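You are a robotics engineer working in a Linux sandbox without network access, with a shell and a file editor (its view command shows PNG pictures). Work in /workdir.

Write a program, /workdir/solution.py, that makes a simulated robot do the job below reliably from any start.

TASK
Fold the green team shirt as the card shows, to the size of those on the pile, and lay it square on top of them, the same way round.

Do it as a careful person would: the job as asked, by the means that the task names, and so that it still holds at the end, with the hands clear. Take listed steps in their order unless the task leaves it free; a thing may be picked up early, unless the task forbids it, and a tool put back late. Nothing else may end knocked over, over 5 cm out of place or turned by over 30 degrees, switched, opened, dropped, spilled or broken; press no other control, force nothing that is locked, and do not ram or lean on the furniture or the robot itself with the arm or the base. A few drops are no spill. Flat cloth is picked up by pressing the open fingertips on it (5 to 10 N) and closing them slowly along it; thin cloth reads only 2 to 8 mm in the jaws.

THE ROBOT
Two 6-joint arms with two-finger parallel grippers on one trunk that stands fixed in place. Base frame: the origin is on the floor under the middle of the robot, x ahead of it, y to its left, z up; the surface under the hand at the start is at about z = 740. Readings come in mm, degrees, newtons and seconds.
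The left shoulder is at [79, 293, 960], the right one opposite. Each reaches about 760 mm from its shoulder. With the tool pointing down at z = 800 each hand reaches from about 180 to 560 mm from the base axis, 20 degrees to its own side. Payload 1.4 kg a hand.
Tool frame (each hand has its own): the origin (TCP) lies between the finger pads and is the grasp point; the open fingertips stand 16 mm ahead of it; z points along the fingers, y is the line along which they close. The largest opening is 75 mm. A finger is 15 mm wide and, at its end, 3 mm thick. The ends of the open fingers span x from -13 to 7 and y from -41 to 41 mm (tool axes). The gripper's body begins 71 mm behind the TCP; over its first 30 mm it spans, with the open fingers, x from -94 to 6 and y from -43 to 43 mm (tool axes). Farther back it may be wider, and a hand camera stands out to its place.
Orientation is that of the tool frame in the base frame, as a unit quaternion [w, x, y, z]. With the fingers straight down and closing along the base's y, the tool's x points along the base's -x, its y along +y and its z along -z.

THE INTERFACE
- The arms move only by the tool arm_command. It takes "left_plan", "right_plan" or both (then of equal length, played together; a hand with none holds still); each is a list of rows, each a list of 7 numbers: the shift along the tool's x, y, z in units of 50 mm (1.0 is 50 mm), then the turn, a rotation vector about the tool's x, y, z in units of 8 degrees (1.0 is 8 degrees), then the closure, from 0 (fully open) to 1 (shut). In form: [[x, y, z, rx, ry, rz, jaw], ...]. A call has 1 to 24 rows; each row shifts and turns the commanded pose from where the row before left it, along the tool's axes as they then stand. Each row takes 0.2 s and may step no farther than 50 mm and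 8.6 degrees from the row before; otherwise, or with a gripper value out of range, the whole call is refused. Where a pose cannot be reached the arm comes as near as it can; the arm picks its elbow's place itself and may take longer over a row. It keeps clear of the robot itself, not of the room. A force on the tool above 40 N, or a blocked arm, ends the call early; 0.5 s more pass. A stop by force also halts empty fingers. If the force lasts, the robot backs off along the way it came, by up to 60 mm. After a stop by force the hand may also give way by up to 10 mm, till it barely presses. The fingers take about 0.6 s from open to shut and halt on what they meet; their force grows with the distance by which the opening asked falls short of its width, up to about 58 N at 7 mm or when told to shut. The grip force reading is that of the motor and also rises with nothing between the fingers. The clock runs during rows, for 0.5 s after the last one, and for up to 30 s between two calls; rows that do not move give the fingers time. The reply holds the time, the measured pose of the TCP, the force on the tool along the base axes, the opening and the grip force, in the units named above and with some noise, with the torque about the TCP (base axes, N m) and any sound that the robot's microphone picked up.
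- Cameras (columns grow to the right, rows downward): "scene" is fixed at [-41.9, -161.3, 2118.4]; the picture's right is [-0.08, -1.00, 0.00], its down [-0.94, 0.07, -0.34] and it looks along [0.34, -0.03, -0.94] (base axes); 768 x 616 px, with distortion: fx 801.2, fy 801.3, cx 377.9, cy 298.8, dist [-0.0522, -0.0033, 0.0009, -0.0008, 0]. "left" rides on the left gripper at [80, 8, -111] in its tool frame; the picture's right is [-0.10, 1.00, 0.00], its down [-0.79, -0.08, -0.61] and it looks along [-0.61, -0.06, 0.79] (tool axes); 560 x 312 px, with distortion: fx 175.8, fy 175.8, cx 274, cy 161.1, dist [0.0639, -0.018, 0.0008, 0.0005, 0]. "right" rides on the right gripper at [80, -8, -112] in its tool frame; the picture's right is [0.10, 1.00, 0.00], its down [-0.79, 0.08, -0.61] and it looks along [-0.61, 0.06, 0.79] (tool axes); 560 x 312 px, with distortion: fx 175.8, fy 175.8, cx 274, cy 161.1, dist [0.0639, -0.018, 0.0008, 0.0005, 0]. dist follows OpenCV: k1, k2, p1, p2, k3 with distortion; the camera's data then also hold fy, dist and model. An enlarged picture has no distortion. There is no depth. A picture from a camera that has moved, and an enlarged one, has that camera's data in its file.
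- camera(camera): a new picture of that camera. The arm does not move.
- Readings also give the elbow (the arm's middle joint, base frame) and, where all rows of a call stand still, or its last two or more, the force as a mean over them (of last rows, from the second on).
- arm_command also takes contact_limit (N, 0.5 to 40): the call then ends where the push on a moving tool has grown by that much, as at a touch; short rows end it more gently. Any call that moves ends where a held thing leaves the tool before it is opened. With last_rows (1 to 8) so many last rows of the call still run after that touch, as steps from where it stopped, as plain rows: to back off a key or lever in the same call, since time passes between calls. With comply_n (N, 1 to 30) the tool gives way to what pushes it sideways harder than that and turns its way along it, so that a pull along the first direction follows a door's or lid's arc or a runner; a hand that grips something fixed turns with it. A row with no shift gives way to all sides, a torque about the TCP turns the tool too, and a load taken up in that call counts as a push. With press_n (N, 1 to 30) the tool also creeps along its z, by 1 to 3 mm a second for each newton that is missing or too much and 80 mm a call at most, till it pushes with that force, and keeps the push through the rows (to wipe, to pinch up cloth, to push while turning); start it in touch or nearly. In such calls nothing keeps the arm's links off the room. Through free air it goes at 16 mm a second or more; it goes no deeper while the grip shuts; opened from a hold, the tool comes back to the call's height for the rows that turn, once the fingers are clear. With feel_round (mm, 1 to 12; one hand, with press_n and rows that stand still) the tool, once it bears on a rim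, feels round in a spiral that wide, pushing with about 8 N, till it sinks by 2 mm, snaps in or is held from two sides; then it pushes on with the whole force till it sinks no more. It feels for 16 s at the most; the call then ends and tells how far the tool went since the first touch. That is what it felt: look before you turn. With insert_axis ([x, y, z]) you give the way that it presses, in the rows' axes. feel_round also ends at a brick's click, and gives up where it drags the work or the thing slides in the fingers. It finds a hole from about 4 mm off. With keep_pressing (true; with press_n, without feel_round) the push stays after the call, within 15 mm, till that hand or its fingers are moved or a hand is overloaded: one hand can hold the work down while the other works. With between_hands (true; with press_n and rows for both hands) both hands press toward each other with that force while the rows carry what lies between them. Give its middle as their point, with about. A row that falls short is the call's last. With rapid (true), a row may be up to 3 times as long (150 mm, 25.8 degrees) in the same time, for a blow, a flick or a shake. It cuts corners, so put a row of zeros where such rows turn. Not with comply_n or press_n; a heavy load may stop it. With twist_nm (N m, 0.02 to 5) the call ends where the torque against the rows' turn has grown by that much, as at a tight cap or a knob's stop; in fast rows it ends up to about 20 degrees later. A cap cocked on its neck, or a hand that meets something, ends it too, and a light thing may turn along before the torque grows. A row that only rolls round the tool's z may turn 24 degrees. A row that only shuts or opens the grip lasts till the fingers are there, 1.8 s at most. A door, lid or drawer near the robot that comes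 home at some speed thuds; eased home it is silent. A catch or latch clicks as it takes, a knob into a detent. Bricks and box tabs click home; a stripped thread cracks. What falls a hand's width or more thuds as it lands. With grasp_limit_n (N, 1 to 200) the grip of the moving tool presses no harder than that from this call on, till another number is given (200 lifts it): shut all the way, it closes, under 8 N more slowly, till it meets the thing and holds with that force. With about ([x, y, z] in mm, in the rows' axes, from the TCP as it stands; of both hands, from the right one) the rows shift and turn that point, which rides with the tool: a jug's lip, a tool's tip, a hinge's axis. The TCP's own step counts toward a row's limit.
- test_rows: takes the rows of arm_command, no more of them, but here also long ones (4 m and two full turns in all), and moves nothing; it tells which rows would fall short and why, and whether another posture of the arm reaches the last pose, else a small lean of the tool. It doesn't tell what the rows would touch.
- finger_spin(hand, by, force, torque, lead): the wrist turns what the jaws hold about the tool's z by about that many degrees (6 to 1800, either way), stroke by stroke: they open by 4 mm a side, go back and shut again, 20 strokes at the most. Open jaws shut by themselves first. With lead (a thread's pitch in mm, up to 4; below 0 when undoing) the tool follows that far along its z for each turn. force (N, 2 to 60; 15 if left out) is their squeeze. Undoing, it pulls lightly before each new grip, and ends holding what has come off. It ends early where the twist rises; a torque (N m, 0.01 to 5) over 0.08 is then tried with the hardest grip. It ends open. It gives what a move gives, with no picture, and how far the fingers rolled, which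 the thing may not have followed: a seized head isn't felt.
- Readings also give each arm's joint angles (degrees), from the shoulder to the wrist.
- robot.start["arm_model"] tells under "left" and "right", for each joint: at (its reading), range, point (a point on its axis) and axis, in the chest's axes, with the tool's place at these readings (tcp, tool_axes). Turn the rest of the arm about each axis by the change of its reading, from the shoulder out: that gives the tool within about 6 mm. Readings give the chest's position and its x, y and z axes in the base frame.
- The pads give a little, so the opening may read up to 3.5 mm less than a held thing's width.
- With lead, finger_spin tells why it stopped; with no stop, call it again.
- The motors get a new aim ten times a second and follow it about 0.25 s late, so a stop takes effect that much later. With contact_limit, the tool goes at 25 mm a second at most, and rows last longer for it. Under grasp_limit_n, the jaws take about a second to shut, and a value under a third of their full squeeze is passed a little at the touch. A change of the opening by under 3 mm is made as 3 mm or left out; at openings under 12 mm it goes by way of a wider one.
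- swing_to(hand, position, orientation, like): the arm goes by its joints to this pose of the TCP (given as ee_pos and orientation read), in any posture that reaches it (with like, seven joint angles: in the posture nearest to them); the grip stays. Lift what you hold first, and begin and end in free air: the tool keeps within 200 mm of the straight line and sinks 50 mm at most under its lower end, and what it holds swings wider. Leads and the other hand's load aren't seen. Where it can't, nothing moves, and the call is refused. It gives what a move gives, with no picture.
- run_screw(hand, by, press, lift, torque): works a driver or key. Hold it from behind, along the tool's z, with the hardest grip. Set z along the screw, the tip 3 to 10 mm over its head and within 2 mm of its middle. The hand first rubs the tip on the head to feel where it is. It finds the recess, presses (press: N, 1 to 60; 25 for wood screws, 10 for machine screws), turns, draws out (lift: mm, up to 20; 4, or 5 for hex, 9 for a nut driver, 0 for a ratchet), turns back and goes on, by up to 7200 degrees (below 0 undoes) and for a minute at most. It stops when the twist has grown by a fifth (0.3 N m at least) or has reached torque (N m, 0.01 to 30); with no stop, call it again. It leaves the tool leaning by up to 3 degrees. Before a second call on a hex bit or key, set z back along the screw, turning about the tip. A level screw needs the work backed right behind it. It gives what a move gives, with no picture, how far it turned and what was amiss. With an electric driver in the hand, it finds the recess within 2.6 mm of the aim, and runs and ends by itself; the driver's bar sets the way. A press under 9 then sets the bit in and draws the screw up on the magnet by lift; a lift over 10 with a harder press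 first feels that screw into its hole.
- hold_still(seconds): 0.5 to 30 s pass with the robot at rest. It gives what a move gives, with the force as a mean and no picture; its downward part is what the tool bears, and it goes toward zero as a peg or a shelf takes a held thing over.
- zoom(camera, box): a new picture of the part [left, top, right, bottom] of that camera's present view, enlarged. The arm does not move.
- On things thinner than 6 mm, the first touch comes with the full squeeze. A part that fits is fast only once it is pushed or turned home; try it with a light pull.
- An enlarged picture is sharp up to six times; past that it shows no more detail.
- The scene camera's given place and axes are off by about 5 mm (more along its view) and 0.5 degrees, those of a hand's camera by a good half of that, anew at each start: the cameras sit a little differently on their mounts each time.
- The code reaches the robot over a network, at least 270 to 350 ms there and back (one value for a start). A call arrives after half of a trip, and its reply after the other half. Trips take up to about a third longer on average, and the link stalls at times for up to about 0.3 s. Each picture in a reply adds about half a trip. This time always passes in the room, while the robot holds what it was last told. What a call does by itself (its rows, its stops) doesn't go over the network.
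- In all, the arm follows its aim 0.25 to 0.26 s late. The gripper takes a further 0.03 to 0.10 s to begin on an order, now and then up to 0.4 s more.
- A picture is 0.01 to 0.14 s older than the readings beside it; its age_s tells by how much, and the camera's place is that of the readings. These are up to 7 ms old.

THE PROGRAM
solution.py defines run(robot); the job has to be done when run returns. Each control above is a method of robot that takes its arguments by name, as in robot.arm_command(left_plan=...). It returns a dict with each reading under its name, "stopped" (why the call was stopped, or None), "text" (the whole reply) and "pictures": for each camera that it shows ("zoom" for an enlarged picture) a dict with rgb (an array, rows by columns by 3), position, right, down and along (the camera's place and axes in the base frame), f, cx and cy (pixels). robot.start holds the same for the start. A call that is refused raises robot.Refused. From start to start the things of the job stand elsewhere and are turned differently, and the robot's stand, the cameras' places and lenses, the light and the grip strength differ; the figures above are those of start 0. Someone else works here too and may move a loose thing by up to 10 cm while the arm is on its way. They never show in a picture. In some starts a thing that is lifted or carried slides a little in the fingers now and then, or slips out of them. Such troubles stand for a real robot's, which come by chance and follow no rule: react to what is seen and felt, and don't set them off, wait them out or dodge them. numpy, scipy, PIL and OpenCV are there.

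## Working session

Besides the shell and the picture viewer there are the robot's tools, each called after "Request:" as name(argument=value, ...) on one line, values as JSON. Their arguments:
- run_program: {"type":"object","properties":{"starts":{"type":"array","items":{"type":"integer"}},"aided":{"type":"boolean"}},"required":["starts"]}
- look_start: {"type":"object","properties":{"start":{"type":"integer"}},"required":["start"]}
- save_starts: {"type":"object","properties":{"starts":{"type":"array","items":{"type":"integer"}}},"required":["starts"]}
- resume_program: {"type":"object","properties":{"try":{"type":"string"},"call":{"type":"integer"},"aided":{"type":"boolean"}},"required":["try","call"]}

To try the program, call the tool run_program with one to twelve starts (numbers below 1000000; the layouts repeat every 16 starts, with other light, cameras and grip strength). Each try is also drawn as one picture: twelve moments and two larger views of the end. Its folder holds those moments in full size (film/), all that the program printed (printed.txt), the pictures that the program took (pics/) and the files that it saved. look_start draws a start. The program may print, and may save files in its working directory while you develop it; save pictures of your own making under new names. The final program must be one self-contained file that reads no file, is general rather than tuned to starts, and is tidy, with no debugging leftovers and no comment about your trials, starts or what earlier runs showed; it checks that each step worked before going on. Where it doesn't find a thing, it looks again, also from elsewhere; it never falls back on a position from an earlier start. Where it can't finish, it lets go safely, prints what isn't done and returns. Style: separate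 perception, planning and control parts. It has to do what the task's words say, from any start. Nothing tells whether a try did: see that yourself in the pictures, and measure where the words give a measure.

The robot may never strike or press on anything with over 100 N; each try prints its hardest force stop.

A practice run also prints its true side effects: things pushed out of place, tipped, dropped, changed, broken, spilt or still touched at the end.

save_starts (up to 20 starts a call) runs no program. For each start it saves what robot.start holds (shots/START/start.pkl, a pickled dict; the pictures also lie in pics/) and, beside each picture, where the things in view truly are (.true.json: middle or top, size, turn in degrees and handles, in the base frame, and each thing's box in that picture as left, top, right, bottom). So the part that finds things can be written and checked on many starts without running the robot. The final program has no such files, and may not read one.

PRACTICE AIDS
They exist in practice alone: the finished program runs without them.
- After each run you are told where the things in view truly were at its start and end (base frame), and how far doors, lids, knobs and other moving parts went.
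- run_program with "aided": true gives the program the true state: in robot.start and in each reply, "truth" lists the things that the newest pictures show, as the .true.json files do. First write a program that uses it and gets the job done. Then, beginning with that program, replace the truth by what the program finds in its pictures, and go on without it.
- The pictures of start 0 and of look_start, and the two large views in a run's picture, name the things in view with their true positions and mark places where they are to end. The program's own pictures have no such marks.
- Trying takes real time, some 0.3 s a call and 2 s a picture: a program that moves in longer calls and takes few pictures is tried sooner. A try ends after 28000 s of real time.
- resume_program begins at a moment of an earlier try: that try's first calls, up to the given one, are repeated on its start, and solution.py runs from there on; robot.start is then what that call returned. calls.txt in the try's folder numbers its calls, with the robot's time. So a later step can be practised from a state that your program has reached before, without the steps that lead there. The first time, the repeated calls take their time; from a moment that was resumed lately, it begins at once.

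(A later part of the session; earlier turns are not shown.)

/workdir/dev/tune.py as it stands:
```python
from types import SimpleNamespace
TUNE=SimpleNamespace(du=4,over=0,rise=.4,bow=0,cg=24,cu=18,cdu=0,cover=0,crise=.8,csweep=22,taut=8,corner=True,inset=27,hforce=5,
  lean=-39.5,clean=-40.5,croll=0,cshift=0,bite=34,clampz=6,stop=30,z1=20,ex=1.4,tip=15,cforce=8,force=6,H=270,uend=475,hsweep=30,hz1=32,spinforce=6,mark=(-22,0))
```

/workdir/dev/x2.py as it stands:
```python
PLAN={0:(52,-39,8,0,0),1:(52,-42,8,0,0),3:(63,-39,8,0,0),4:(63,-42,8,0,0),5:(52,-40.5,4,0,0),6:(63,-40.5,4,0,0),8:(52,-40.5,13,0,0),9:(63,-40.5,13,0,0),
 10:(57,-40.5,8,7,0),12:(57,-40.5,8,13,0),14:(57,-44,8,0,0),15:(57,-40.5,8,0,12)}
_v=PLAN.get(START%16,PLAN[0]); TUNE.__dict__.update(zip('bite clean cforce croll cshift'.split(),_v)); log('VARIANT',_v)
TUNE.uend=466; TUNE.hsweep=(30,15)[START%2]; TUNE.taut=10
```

View /tmp/a.png

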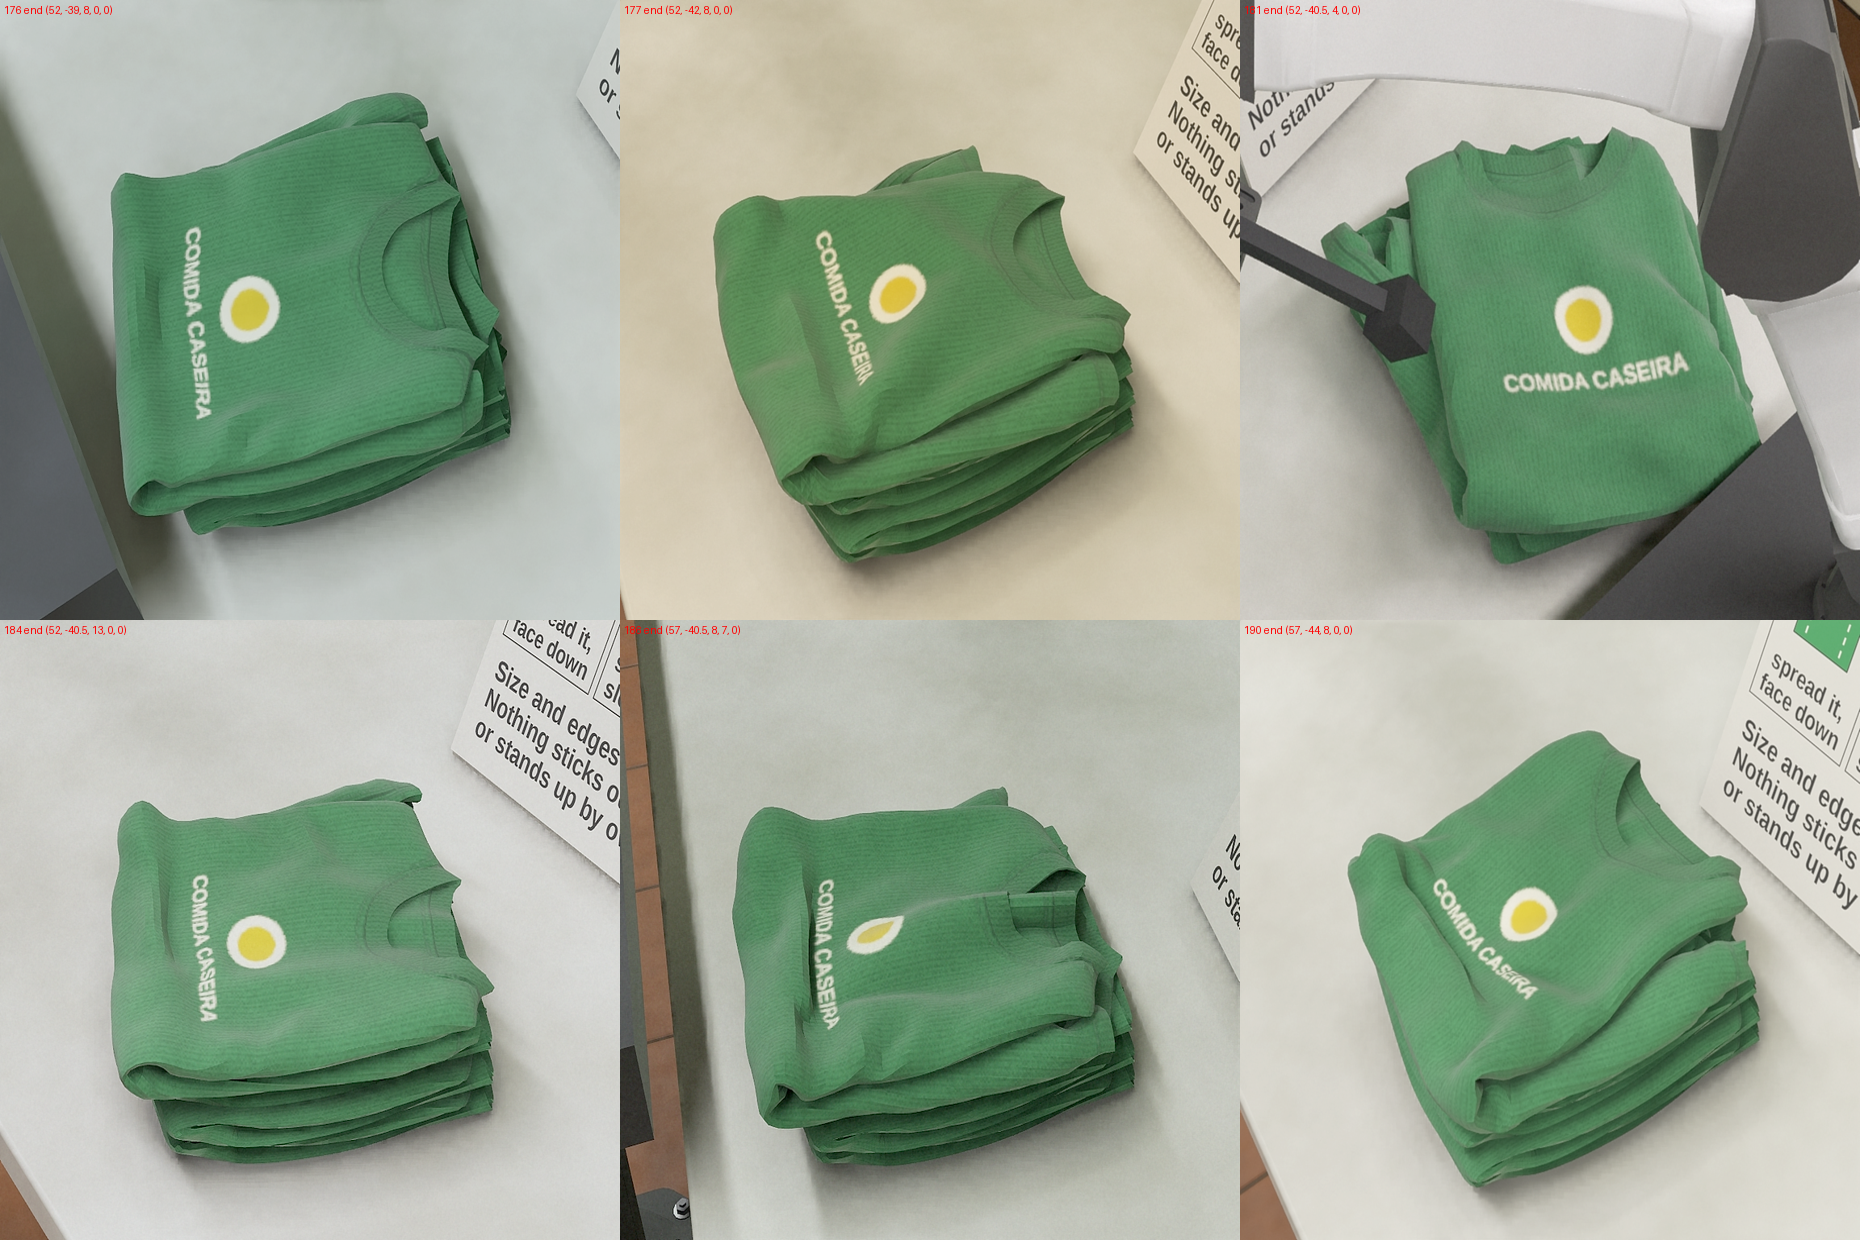

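```bash
cd /workdir && wc -l src/*.py dev/tune.py dev/hooks.py dev/x2.py && cat src/a_geometry.py src/b_perception.py
```

```text
  203 src/a_geometry.py
  361 src/b_perception.py
  307 src/c_planning.py
  112 src/d_control.py
  286 src/e_job.py
    3 dev/tune.py
   77 dev/hooks.py
    4 dev/x2.py
 1353 total
"""Fold the green team shirt as the card shows and lay it on the pile.

The hands first look at the spread shirt from several sides; its outline tells
where it lies and how far each arm's readings are off. Then the sides go in,
the hem goes up to the collar, the packet is turned round on the table, taken
along its fold by the long edges of the fingers, and laid face up on the pile.

Units are mm, degrees and newtons. A garment's own axes are u (towards the
collar) and v (to the left of that).
"""
from collections import namedtuple

import cv2
import numpy as np
from scipy.spatial.transform import Rotation

# ---------------------------------------------------------------- geometry

TABLE = 740.0
UP = np.array([0.0, 0.0, 1.0])
SIDE = {"left": 1, "right": -1}
OTHER = {"left": "right", "right": "left"}


class GiveUp(Exception):
    """The job cannot go on; the message says why."""


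def dot(a, b):
    return (a * b).sum(-1)


def norm(a):
    return np.linalg.norm(a, axis=-1)


def wrap(angle):
    return (angle + 180) % 360 - 180


def heading(yaw):
    a = np.radians(yaw)
    return np.stack([np.cos(a), np.sin(a), 0 * a], -1)


def bearing(vector):
    return np.degrees(np.arctan2(vector[..., 1], vector[..., 0]))


def stacked(*columns):
    return np.stack(np.broadcast_arrays(*columns), -1).astype(float)


def turned(degrees):
    return Rotation.from_rotvec(np.radians(degrees)).as_matrix()


def turn_between(a, b):
    return np.degrees(Rotation.from_matrix(a.T @ b).as_rotvec())


class Frame:
    """Level axes: u along the given yaw, v to its left, z up from the origin."""

    def __init__(self, origin, yaw, height=TABLE):
        self.origin = np.array([origin[0], origin[1], height], float)
        self.yaw = float(wrap(yaw))
        self.u, self.v = heading(self.yaw), heading(self.yaw + 90)

    def at(self, u, v, z=0.0):
        return self.origin + stacked(u, v, z) @ np.array([self.u, self.v, UP])

    def uv(self, points):
        offset = np.asarray(points, float)[..., :2] - self.origin[:2]
        return offset @ np.array([self.u[:2], self.v[:2]]).T

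    def moved(self, u=0.0, v=0.0, turn=0.0):
        return Frame(self.at(u, v), self.yaw + turn, self.origin[2])

    def __str__(self):
        return "x %.0f, y %.0f, turned %.1f" % (*self.origin[:2], self.yaw)


# -------------------------------------------------------------- kinematics

BASE = {hand: np.array([60.0, 300.0 * s, 960.0]) for hand, s in SIDE.items()}
SHOULDER, UPPER_ARM, FOREARM, WRIST = 20.0, 264.0, 252.2, 74.0
ELBOW_BEND = 0.2402
TOOL = np.array([44.0, 0.0, 166.6])       # the TCP from the wrist, tool axes
STIFFNESS = np.array([80.0, 80.0, 80.0, 10.0, 10.0, 10.0]) * 1000   # N mm/rad
PLATFORM = np.array([[-300.0, -470.0, 788.0], [167.0, 470.0, 862.0]])
HULL = np.array([                         # spheres round the hand: x, y, z, r
    [82, 0, -113, 34], [-85, 35, -85, 17], [-85, -35, -85, 17],
    [0, 35, -80, 17], [0, -35, -80, 17], [-44, 35, -85, 17],
    [-44, -35, -85, 17], [0, 25, 5, 8], [0, -25, 5, 8], [-44, 0, -160, 42],
], float)


def orient(angles):
    """Tool axes for (yaw, lean, roll); at zero the fingers point down.

    The fingers close across the yaw. Lean swings them forward along it, and
    roll swings them to its left.
    """
    angles = np.asarray(angles, float)
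    euler = (angles[..., [0, 2, 1]] * [1, 1, -1]).reshape(-1, 3)
    axes = Rotation.from_euler("ZXY", euler, degrees=True).as_matrix()
    return (axes * [-1, 1, -1]).reshape(angles.shape[:-1] + (3, 3))


def inverse(hand, position, axes):
    """Joint angles for a tool pose, and the room left before full stretch."""
    x, z = axes[..., 0], axes[..., 2]
    wrist = position - axes @ TOOL - BASE[hand]
    swing = bearing(wrist)
    out, across = heading(swing), heading(swing + 90)
    pitch = np.arctan2(dot(z, out), z[..., 2]) % (2 * np.pi)
    link = np.sin(pitch)[..., None] * out + np.cos(pitch)[..., None] * UP
    reach = wrist - WRIST * link - SHOULDER * out
    a, b = UPPER_ARM, FOREARM
    d = np.clip(norm(reach), 30, a + b - 0.1)
    shoulder = (np.arctan2(dot(reach, out), reach[..., 2])
                - np.arccos((a * a + d * d - b * b) / (2 * a * d)))
    elbow = np.pi + ELBOW_BEND - np.arccos((a * a + b * b - d * d) / (2 * a * b))
    unrolled = np.cross(across, link)
    sway = np.arcsin(np.clip(dot(z, across), -1, 1))
    spin = np.arctan2(dot(x, np.cross(z, unrolled)), dot(x, unrolled))
    rest = np.degrees([shoulder, elbow, pitch - shoulder - elbow, sway, spin])
    return np.stack([swing, *rest], -1), a + b - norm(reach)


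def forward(hand, joints):
    """The tool's position and axes at these joint angles."""
    out, across = heading(joints[..., 0]), heading(joints[..., 0] + 90)
    q = np.moveaxis(np.radians(joints), -1, 0)[..., None]

    def along(pitch):
        return np.sin(pitch) * out + np.cos(pitch) * UP

    link = along(q[1] + q[2] + q[3])
    wrist = (BASE[hand] + SHOULDER * out + UPPER_ARM * along(q[1])
             + FOREARM * along(q[1] + q[2] - ELBOW_BEND) + WRIST * link)
    z = np.cos(q[4]) * link + np.sin(q[4]) * across
    unrolled = along(q[1] + q[2] + q[3] + np.pi / 2)
    x = np.cos(q[5]) * unrolled + np.sin(q[5]) * np.cross(z, unrolled)
    axes = np.stack([x, np.cross(z, x), z], -1)
    return wrist + axes @ TOOL, axes


def box_distance(points, box):
    d = np.maximum(box[0] - points, points - box[1])
    return norm(np.maximum(d, 0)) + np.minimum(d.max(-1), 0)


class Arm:
    """One arm, with the errors of its readings and of its camera's place.

    error holds six joint offsets, a shift of the base and one of the camera.
    """

    spread = np.array([1, 1.5, 1.5, 3, 3, 3, 8, 8, 6, 2.5, 2.5, 2.5], float)

    def __init__(self, hand):
        self.hand = hand
        self.error = np.zeros(12)

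    def pose(self, joints, error=None):
        """Where the tool truly is when the motors read these angles."""
        error = self.error if error is None else error
        position, axes = forward(self.hand, joints + error[:6])
        return position + error[6:9], axes

    def joints(self, position, axes):
        """The motor angles that truly bring the tool to this pose."""
        joints, _ = inverse(self.hand, position - self.error[6:9], axes)
        return joints - self.error[:6]

    def margin(self, position, axes):
        """How far a pose keeps from the joints' ends and the robot's body."""
        q, slack = inverse(self.hand, position - self.error[6:9], axes)
        q = q - self.error[:6]
        position, axes = forward(self.hand, q)
        spheres = position[..., None, :] + np.swapaxes(axes @ HULL[:, :3].T, -1, -2)
        radius = HULL[:, 3]
        out, pitch = heading(q[..., 0]), np.radians(q[..., 1:2])
        upper = (np.sin(pitch) * out + np.cos(pitch) * UP)[..., None, :]
        offset = spheres - (BASE[self.hand] + SHOULDER * out)[..., None, :]
        offset -= np.clip(dot(offset, upper), 0, UPPER_ARM)[..., None] * upper
        foot = spheres - BASE[self.hand]
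        foot[..., 2] = np.maximum(foot[..., 2], 0)
        return np.min([
            slack / 1.5, (q[..., 2] - 14) / 2, 175 - q[..., 2], 88 - abs(q[..., 3]),
            88 - abs(q[..., 4]), 118 - abs(q[..., 5]),
            (box_distance(spheres, PLATFORM) - radius).min(-1),
            (norm(offset) - 48 - radius).min(-1),
            (norm(foot) - 50 - radius).min(-1)], 0)

    def pressing(self, joints, point, force):
        """The aim at which the soft joints press a tool point down that hard."""
        position, axes = forward(self.hand, joints + np.eye(7, 6) * 0.1)
        height = (position + axes @ point)[:, 2]
        lever = (height[:6] - height[6]) / np.radians(0.1)
        return joints - np.degrees(force * lever / STIFFNESS)


# -------------------------------------------------------------- perception

HALF_SHIRT = [(0, 182), (294, 181), (281, 217), (378, 280), (418, 220),
              (452, 158), (486, 73), (498, 57), (486, 31), (481, 0)]
RIM = TABLE + 4                               # the height of the spread shirt's rim
DISC_AREA = 520.0
MAP_CELL = 8.0
MAP_X, MAP_Y = np.meshgrid(np.arange(0, 1000, MAP_CELL),
                           np.arange(-900, 900, MAP_CELL), indexing="ij")


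def mirrored(left, right):
    """A closed outline from its two halves, each given from hem to collar."""
    return np.array(list(left) + [(u, -v) for u, v in right[::-1]], float)


def spread_outline(_size=()):
    return mirrored(HALF_SHIRT, HALF_SHIRT[:-1])


def side_outline(hem, shoulder):
    """Half the outline of a shirt whose side is folded in to these widths."""
    top = np.interp(shoulder, [73, 158], [486, 452])
    return [(0, hem), (280, (hem + 2 * shoulder) / 3), (top, shoulder)] + HALF_SHIRT[6:]


def strip_outline(size):
    """Both sides in; size is left hem, left shoulder, right hem, right shoulder."""
    return mirrored(side_outline(*size[:2]), side_outline(*size[2:])[:-1])


def collar_outline(size):
    """The top end of that strip, which stays on the table as the hem rises."""
    outline = strip_outline(size)[1:-1]
    outline[[0, -1], 0] = 385
    return outline


def packet_outline(size):
    """The folded shirt about its middle; size is its length and width."""
    u, v = np.divide(size, 2)
    half = [(-u, v - 10), (10 - u, v), (u - 15, v), (u, v - 15)]
    return mirrored(half, half)


def sample(image, pixels):
    x, y = np.nan_to_num(pixels, nan=-9).astype(np.float32).reshape(-1, 2).T
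    return cv2.remap(image, x[None], y[None], cv2.INTER_LINEAR).reshape(pixels.shape[:-1])


class SceneCamera:
    """The fixed camera; error is a shift and a turn of its given place."""

    spread = np.array([6, 6, 8, 0.5, 0.5, 0.5], float)

    def __init__(self):
        self.error = np.zeros(6)

    def stance(self, position, axes):
        return position, axes

    def place(self, stance, error):
        return stance[0] + error[:3], turned(error[3:]) @ stance[1]


class HandCamera:
    """A camera on a gripper; it shares the errors of its arm."""

    spread = Arm.spread

    def __init__(self, arm, tool, picture):
        self.arm, self.error = arm, arm.error
        self.offset = tool[1].T @ (np.asarray(picture["position"]) - tool[0])
        self.axes = tool[1].T @ picture_axes(picture)

    def stance(self, position, axes):
        tool = axes @ self.axes.T
        return inverse(self.arm.hand, position - tool @ self.offset, tool)[0]

    def place(self, stance, error):
        position, axes = self.arm.pose(stance, error)
        return position + axes @ (self.offset + error[9:]), axes @ self.axes


def picture_axes(picture):
    return np.column_stack([picture[k] for k in ("right", "down", "along")])


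class View:
    """One picture: which pixels are cloth or table, and where the two meet."""

    def __init__(self, camera, picture):
        self.camera = camera
        self.stance = camera.stance(np.asarray(picture["position"], float),
                                    picture_axes(picture))
        self.lens = np.array([[picture["f"], 0, picture["cx"]],
                              [0, picture.get("fy", picture["f"]), picture["cy"]],
                              [0, 0, 1]], float)
        self.dist = np.array(picture.get("dist", np.zeros(5)), float)
        self.rgb = cv2.GaussianBlur(picture["rgb"].astype(np.float32), (0, 0), 0.7)
        red, green, blue = cv2.split(self.rgb)
        self.greenness = (green - (red + blue) / 2) / (red + green + blue + 10)
        self.pale = np.minimum(np.minimum(red, green), blue)
        self.cloth = (self.greenness > 0.11) & (green > 1.15 * red)
        self.table = (self.greenness < 0.045) & (self.pale > 90)
        self.rim, self.beyond_rim = self._find_rim()

    def _find_rim(self):
        """Rays to the cloth's rim against the table, and to a pixel outside."""
        mask = self.cloth.astype(np.uint8)
        contours = cv2.findContours(mask, cv2.RETR_LIST, cv2.CHAIN_APPROX_NONE)[0]
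        contours = [c[::3, 0] for c in contours if len(c) > 60]
        if not contours:
            return np.zeros((0, 3)), np.zeros((0, 3))
        pixels = np.concatenate(contours).astype(np.float32)
        soft = cv2.GaussianBlur(mask.astype(np.float32), (0, 0), 1.5)
        normal = -stacked(*[sample(cv2.Sobel(soft, -1, *d), pixels) for d in ((1, 0), (0, 1))])
        normal /= norm(normal)[:, None] + 1e-9
        inside, outside, farther = (sample(self.pale, pixels + k * normal) for k in (-3, 4, 12))
        bright = np.maximum(1.8 * inside + 15, 75)
        lit, shaded = outside > bright, (farther > bright) & (outside > inside)
        keep = (lit | shaded) & (sample(self.greenness, pixels + 4 * normal) < 0.05)
        profile = stacked(*[sample(self.pale, pixels + k * normal)
                            for k in np.arange(-2, 3.1, 0.5)])
        share = np.clip((profile - inside[:, None]) / (outside - inside + 1e-6)[:, None], 0, 1)
        pixels = (pixels + normal * np.where(lit, 3.25 - 0.5 * share.sum(1), 0.5)[:, None])[keep]
        return self.rays(pixels), self.rays(pixels + normal[keep])

    def rays(self, pixels):
        if len(pixels) == 0:
            return np.zeros((0, 3))
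        flat = cv2.undistortPoints(np.asarray(pixels, float)[:, None], self.lens, self.dist)
        return stacked(*flat[:, 0].T, 1)

    def place(self, error=None):
        return self.camera.place(self.stance, self.camera.error if error is None else error)

    def land(self, rays, height, error=None):
        """Where these rays meet a level plane."""
        origin, axes = self.place(error)
        way = rays @ axes.T
        return origin + way * ((height - origin[2]) / np.minimum(way[:, 2:], -1e-3))

    def pixels(self, points):
        origin, axes = self.place()
        local = (points - origin) @ axes
        flat = local[..., :2] / np.where(local[..., 2:] > 1, local[..., 2:], np.nan)
        r2 = dot(flat, flat)
        r2 = np.where(r2 < 3.6, r2, np.nan)
        flat = flat * (1 + self.dist[0] * r2 + self.dist[1] * r2 ** 2)[..., None]
        return flat * np.diag(self.lens)[:2] + self.lens[:2, 2]

    def hide(self, corners):
        """Leave out whatever shows within the solid that has these corners."""
        corners = np.asarray(corners, float)
        between = np.linspace(corners[:, None], corners[None], 9).reshape(-1, 3)
        pixels = self.pixels(between)
        pixels = pixels[np.isfinite(pixels).all(1)]
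        if len(pixels) < 3:
            return
        mask = np.zeros(self.cloth.shape, np.uint8)
        cv2.fillConvexPoly(mask, cv2.convexHull(pixels.astype(np.int32)), 1)
        self.cloth, self.table = self.cloth & (mask == 0), self.table & (mask == 0)
        if len(self.rim):
            origin, axes = self.place()
            keep = sample(mask, self.pixels(origin + 100 * self.rim @ axes.T)) == 0
            self.rim, self.beyond_rim = self.rim[keep], self.beyond_rim[keep]

    def from_above(self, image, points):
        x, y = cv2.split(np.nan_to_num(self.pixels(points), nan=-9).astype(np.float32))
        return cv2.remap(image, x, y, cv2.INTER_LINEAR)


def cloth_map(views, height):
    """A map of the table: 1 where cloth shows, -1 where the bare top does."""
    grid = stacked(MAP_X, MAP_Y, height)
    votes = [view.from_above(view.cloth.astype(np.float32) - view.table, grid) for view in views]
    return np.clip(np.sum(votes, 0), -1, 1)


def search(seen, outline, yaws, near, radius):
    """The place near a point at which an outline best matches the map.

    Returns its frame and a score, which is 1 for a full and perfect view.
    """
    half = int(norm(outline).max() / MAP_CELL) + 5
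    allowed = np.hypot(MAP_X - near[0], MAP_Y - near[1]) <= radius
    best = (None, -np.inf)
    for yaw in yaws:
        corners = Frame((0, 0), yaw).at(*outline.T)[:, [1, 0]] / MAP_CELL + half
        inside = np.zeros((2 * half + 1,) * 2, np.uint8)
        cv2.fillPoly(inside, [np.round(corners * 16).astype(np.int32)], 1, shift=4)
        band = cv2.dilate(inside, np.ones((7, 7), np.uint8)) - inside
        kernel = (inside / inside.sum() - band / band.sum()).astype(np.float32) / 2
        score = cv2.filter2D(seen, -1, kernel, borderType=cv2.BORDER_CONSTANT)
        cell = np.unravel_index(np.where(allowed, score, -9).argmax(), score.shape)
        if score[cell] > best[1]:
            best = Frame((MAP_X[cell], MAP_Y[cell]), yaw), float(score[cell])
    return best


def outline_sides(outline):
    """The start, the span and the outward normal of each side."""
    span = np.roll(outline, -1, 0) - outline
    return outline, span, stacked(-span[:, 1], span[:, 0]) / (norm(span)[:, None] + 1e-9)


def match_rim(view, frame, outline, height, gate, error=None):
    """Pair rim points with the outline's sides.

    Returns which points, their sides, their noise, and how far outside they
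    seem because a thick edge, seen aslant, hides the table behind it.
    """
    points = frame.uv(view.land(view.rim, height, error))
    outward = frame.uv(view.land(view.beyond_rim, height, error)) - points
    start, span, normal = outline_sides(outline)
    origin = view.place(error)[0]
    slant = (points - frame.uv(origin)) @ normal.T / (origin[2] - height)
    blur = (height - RIM) * np.maximum(slant, -0.3 * slant)
    bulge = (height - RIM) * (np.hypot(1, slant) - 1 + 0.5 * np.maximum(slant, 0))
    offset = points[:, None] - start - bulge[..., None] * normal
    share = np.clip(dot(offset, span) / (dot(span, span) + 1e-9), 0, 1)
    distance = norm(offset - share[..., None] * span)
    step = outward @ normal.T
    distance[step < 0.45 * norm(outward)[:, None]] = np.inf
    pairs = np.arange(len(points)), distance.argmin(1)
    pixel = step[pairs]
    index = np.flatnonzero((distance[pairs] < gate * np.clip(pixel, 1, 2.5)) & (pixel < 7))
    noise = norm(stacked(pixel, 1.5, blur[pairs]))
    return index, pairs[1][index], noise[index], bulge[pairs][index]


Fit = namedtuple("Fit", "frame size doubt support")


def fit_outline(views, frame, shape, size=(), leeway=(), height=RIM,
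                gates=(20, 14, 9, 6, 4, 4), calibrate=False):
    """Lay an outline, shape(size), on the rims that the views show.

    leeway says how far each size may differ from the given one. With
    calibrate, the cameras' errors are found too. The result also holds the
    doubt that is left in x, y and yaw, and the rim points on each side.
    """
    cameras = list(dict.fromkeys(v.camera for v in views)) if calibrate else []
    own = 3 + len(size)
    ends = np.cumsum([own] + [len(c.error) for c in cameras])
    slot = {c: slice(a, b) for c, a, b in zip(cameras, ends, ends[1:])}
    x = np.concatenate([frame.origin[:2], [frame.yaw], size] + [c.error for c in cameras])
    expected = np.concatenate([x[:own], np.zeros(len(x) - own)])
    spread = np.concatenate([[40, 40, 12], leeway] + [c.spread for c in cameras])

    def error(view, x):
        return x[slot[view.camera]] if calibrate else None

    def misfit(points, sides, x):
        start, _, normal = outline_sides(shape(x[3:own]))
        return dot(Frame(x, x[2]).uv(points) - start[sides], normal[sides])

    for gate in gates:
        stiffness = np.diag(spread ** -2.0)
        pull = (expected - x) / spread ** 2
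        outline = shape(x[3:own])
        support = np.zeros(len(outline), int)
        for view in (v for v in views if len(v.rim)):
            index, sides, noise, bulge = match_rim(view, Frame(x, x[2]), outline, height, gate, error(view, x))
            if len(index) < 8:
                continue
            support += np.bincount(sides, minlength=len(outline))
            points = view.land(view.rim[index], height, error(view, x))
            now = misfit(points, sides, x)
            slope = np.zeros((len(index), len(x)))
            for k, nudged in enumerate(x + 0.01 * np.eye(len(x))):
                if k < own:
                    slope[:, k] = (misfit(points, sides, nudged) - now) / 0.01
                elif slot[view.camera].start <= k < slot[view.camera].stop:
                    moved = view.land(view.rim[index], height, error(view, nudged))
                    slope[:, k] = (misfit(moved, sides, x) - now) / 0.01
            now -= bulge
            weight = min(1, 30 / len(index)) / noise ** 2 / (1 + (now / noise / gate * 3) ** 2)
            stiffness += slope.T @ (slope * weight[:, None])
            pull -= slope.T @ (now * weight)
        x = x + np.linalg.solve(stiffness, pull)
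    for camera in cameras:
        camera.error[:] = x[slot[camera]]
    doubt = np.sqrt(np.diag(np.linalg.inv(stiffness)))[:3]
    return Fit(Frame(x, x[2]), x[3:own], doubt, support)


def see_print(view, height):
    """The chest prints in a view, taken to lie level at about this height.

    Each is a frame at the print's disc, with u pointing away from its line of
    text, and the size of a pixel there.
    """
    red, green, blue = cv2.split(view.rgb)
    yellow = (blue < 0.55 * green) & (red > 0.92 * green) & (red > 70)
    _, _, stats, middles = cv2.connectedComponentsWithStats(yellow.astype(np.uint8))
    found = []
    for area, middle in zip(stats[1:, cv2.CC_STAT_AREA], middles[1:]):
        disc, right, below = view.land(view.rays(middle + np.eye(3, 2, -1)), height)
        pixel = np.sqrt(norm(np.cross(right - disc, below - disc)))
        if area < 12 or not 0.45 < area * pixel ** 2 / DISC_AREA < 1.8:
            continue
        ring = disc + np.array([[16], [26]])[..., None] * heading(np.arange(0, 360, 10))
        if view.from_above(view.greenness, ring)[1].mean() < 0.1:
            continue
        white, ground = np.median(view.from_above(view.pale, ring), 1)
        yaws = np.arange(0, 360, 2.0)
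        reach, along = np.arange(-54, -17, 2.0), np.r_[-56:-19:2, 20:57:2]
        grid = (disc + reach[:, None, None, None] * heading(yaws)[:, None]
                + along[:, None] * heading(yaws + 90)[:, None])
        ink = view.from_above(view.pale, grid.reshape(len(reach), -1, 3))
        ink = ink.reshape(len(reach), len(yaws), 2, -1).mean(-1) - ground
        line = (ink[7:12].mean(0) - np.maximum(ink[:3].mean(0), ink[-3:].mean(0))).min(-1)
        if white < ground + 30 or line.max() < 0.12 * (white - ground):
            continue
        ink = np.maximum(ink[:, line.argmax()] - 0.3 * line.max(), 1e-3)
        right_end, left_end = reach @ ink / ink.sum(0)
        yaw = yaws[line.argmax()] + np.degrees((right_end - left_end) / 76)
        found.append((Frame(disc, yaw, height), pixel))
    return found


def locate_print(views, height, near, radius, doubt=15.0):
    """The frame of the print near a point, or None if no view shows one.

    Its height is found from the views too; doubt is how far from the given
    height it may be.
    """
    stiffness, pull = np.diag([0, 0, doubt ** -2.0]), UP * height / doubt ** 2
    facing = np.zeros(3)
    for view in views:
        for frame, pixel in see_print(view, height):
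            if norm(frame.uv(near)) < radius:
                way = frame.origin - view.place()[0]
                weight = 1 / (1 + pixel ** 2 + (dot(way, way) / 250 ** 2))
                across = weight * (np.eye(3) - np.outer(way, way) / dot(way, way))
                stiffness, pull = stiffness + across, pull + across @ frame.origin
                facing += weight * frame.u
    if not facing.any():
        return None
    disc = np.linalg.solve(stiffness, pull)
    return Frame(disc, bearing(facing), disc[2])


def mismatch(views, frame, outline, height, slack=12):
    """The areas in cm2 of bare table in an outline, and of cloth around it."""
    low = outline.min(0) - 90
    u, v = np.mgrid[low[0]:outline[:, 0].max() + 50:4, low[1]:outline[:, 1].max() + 90:4]
    inside = np.zeros(u.shape, np.uint8)
    cv2.fillPoly(inside, [np.round((outline - low)[:, ::-1] * 4).astype(np.int32)], 1, shift=4)
    brush = np.ones((slack // 2 + 1,) * 2, np.uint8)
    grid = frame.at(u, v, height - frame.origin[2])
    cloth = sum(view.from_above(view.cloth.astype(np.float32), grid) for view in views)
    table = sum(view.from_above(view.table.astype(np.float32), grid) for view in views)
    missing = (cv2.erode(inside, brush) > 0) & (table > cloth + 0.5)
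    extra = (cv2.dilate(inside, brush) == 0) & (cloth > 0.5) & (table < 0.5)
    _, labels = cv2.connectedComponents((extra | (cv2.dilate(inside, brush) > 0)).astype(np.uint8))
    return 0.16 * missing.sum(), 0.16 * (extra & (labels == labels[inside > 0][0])).sum()
```

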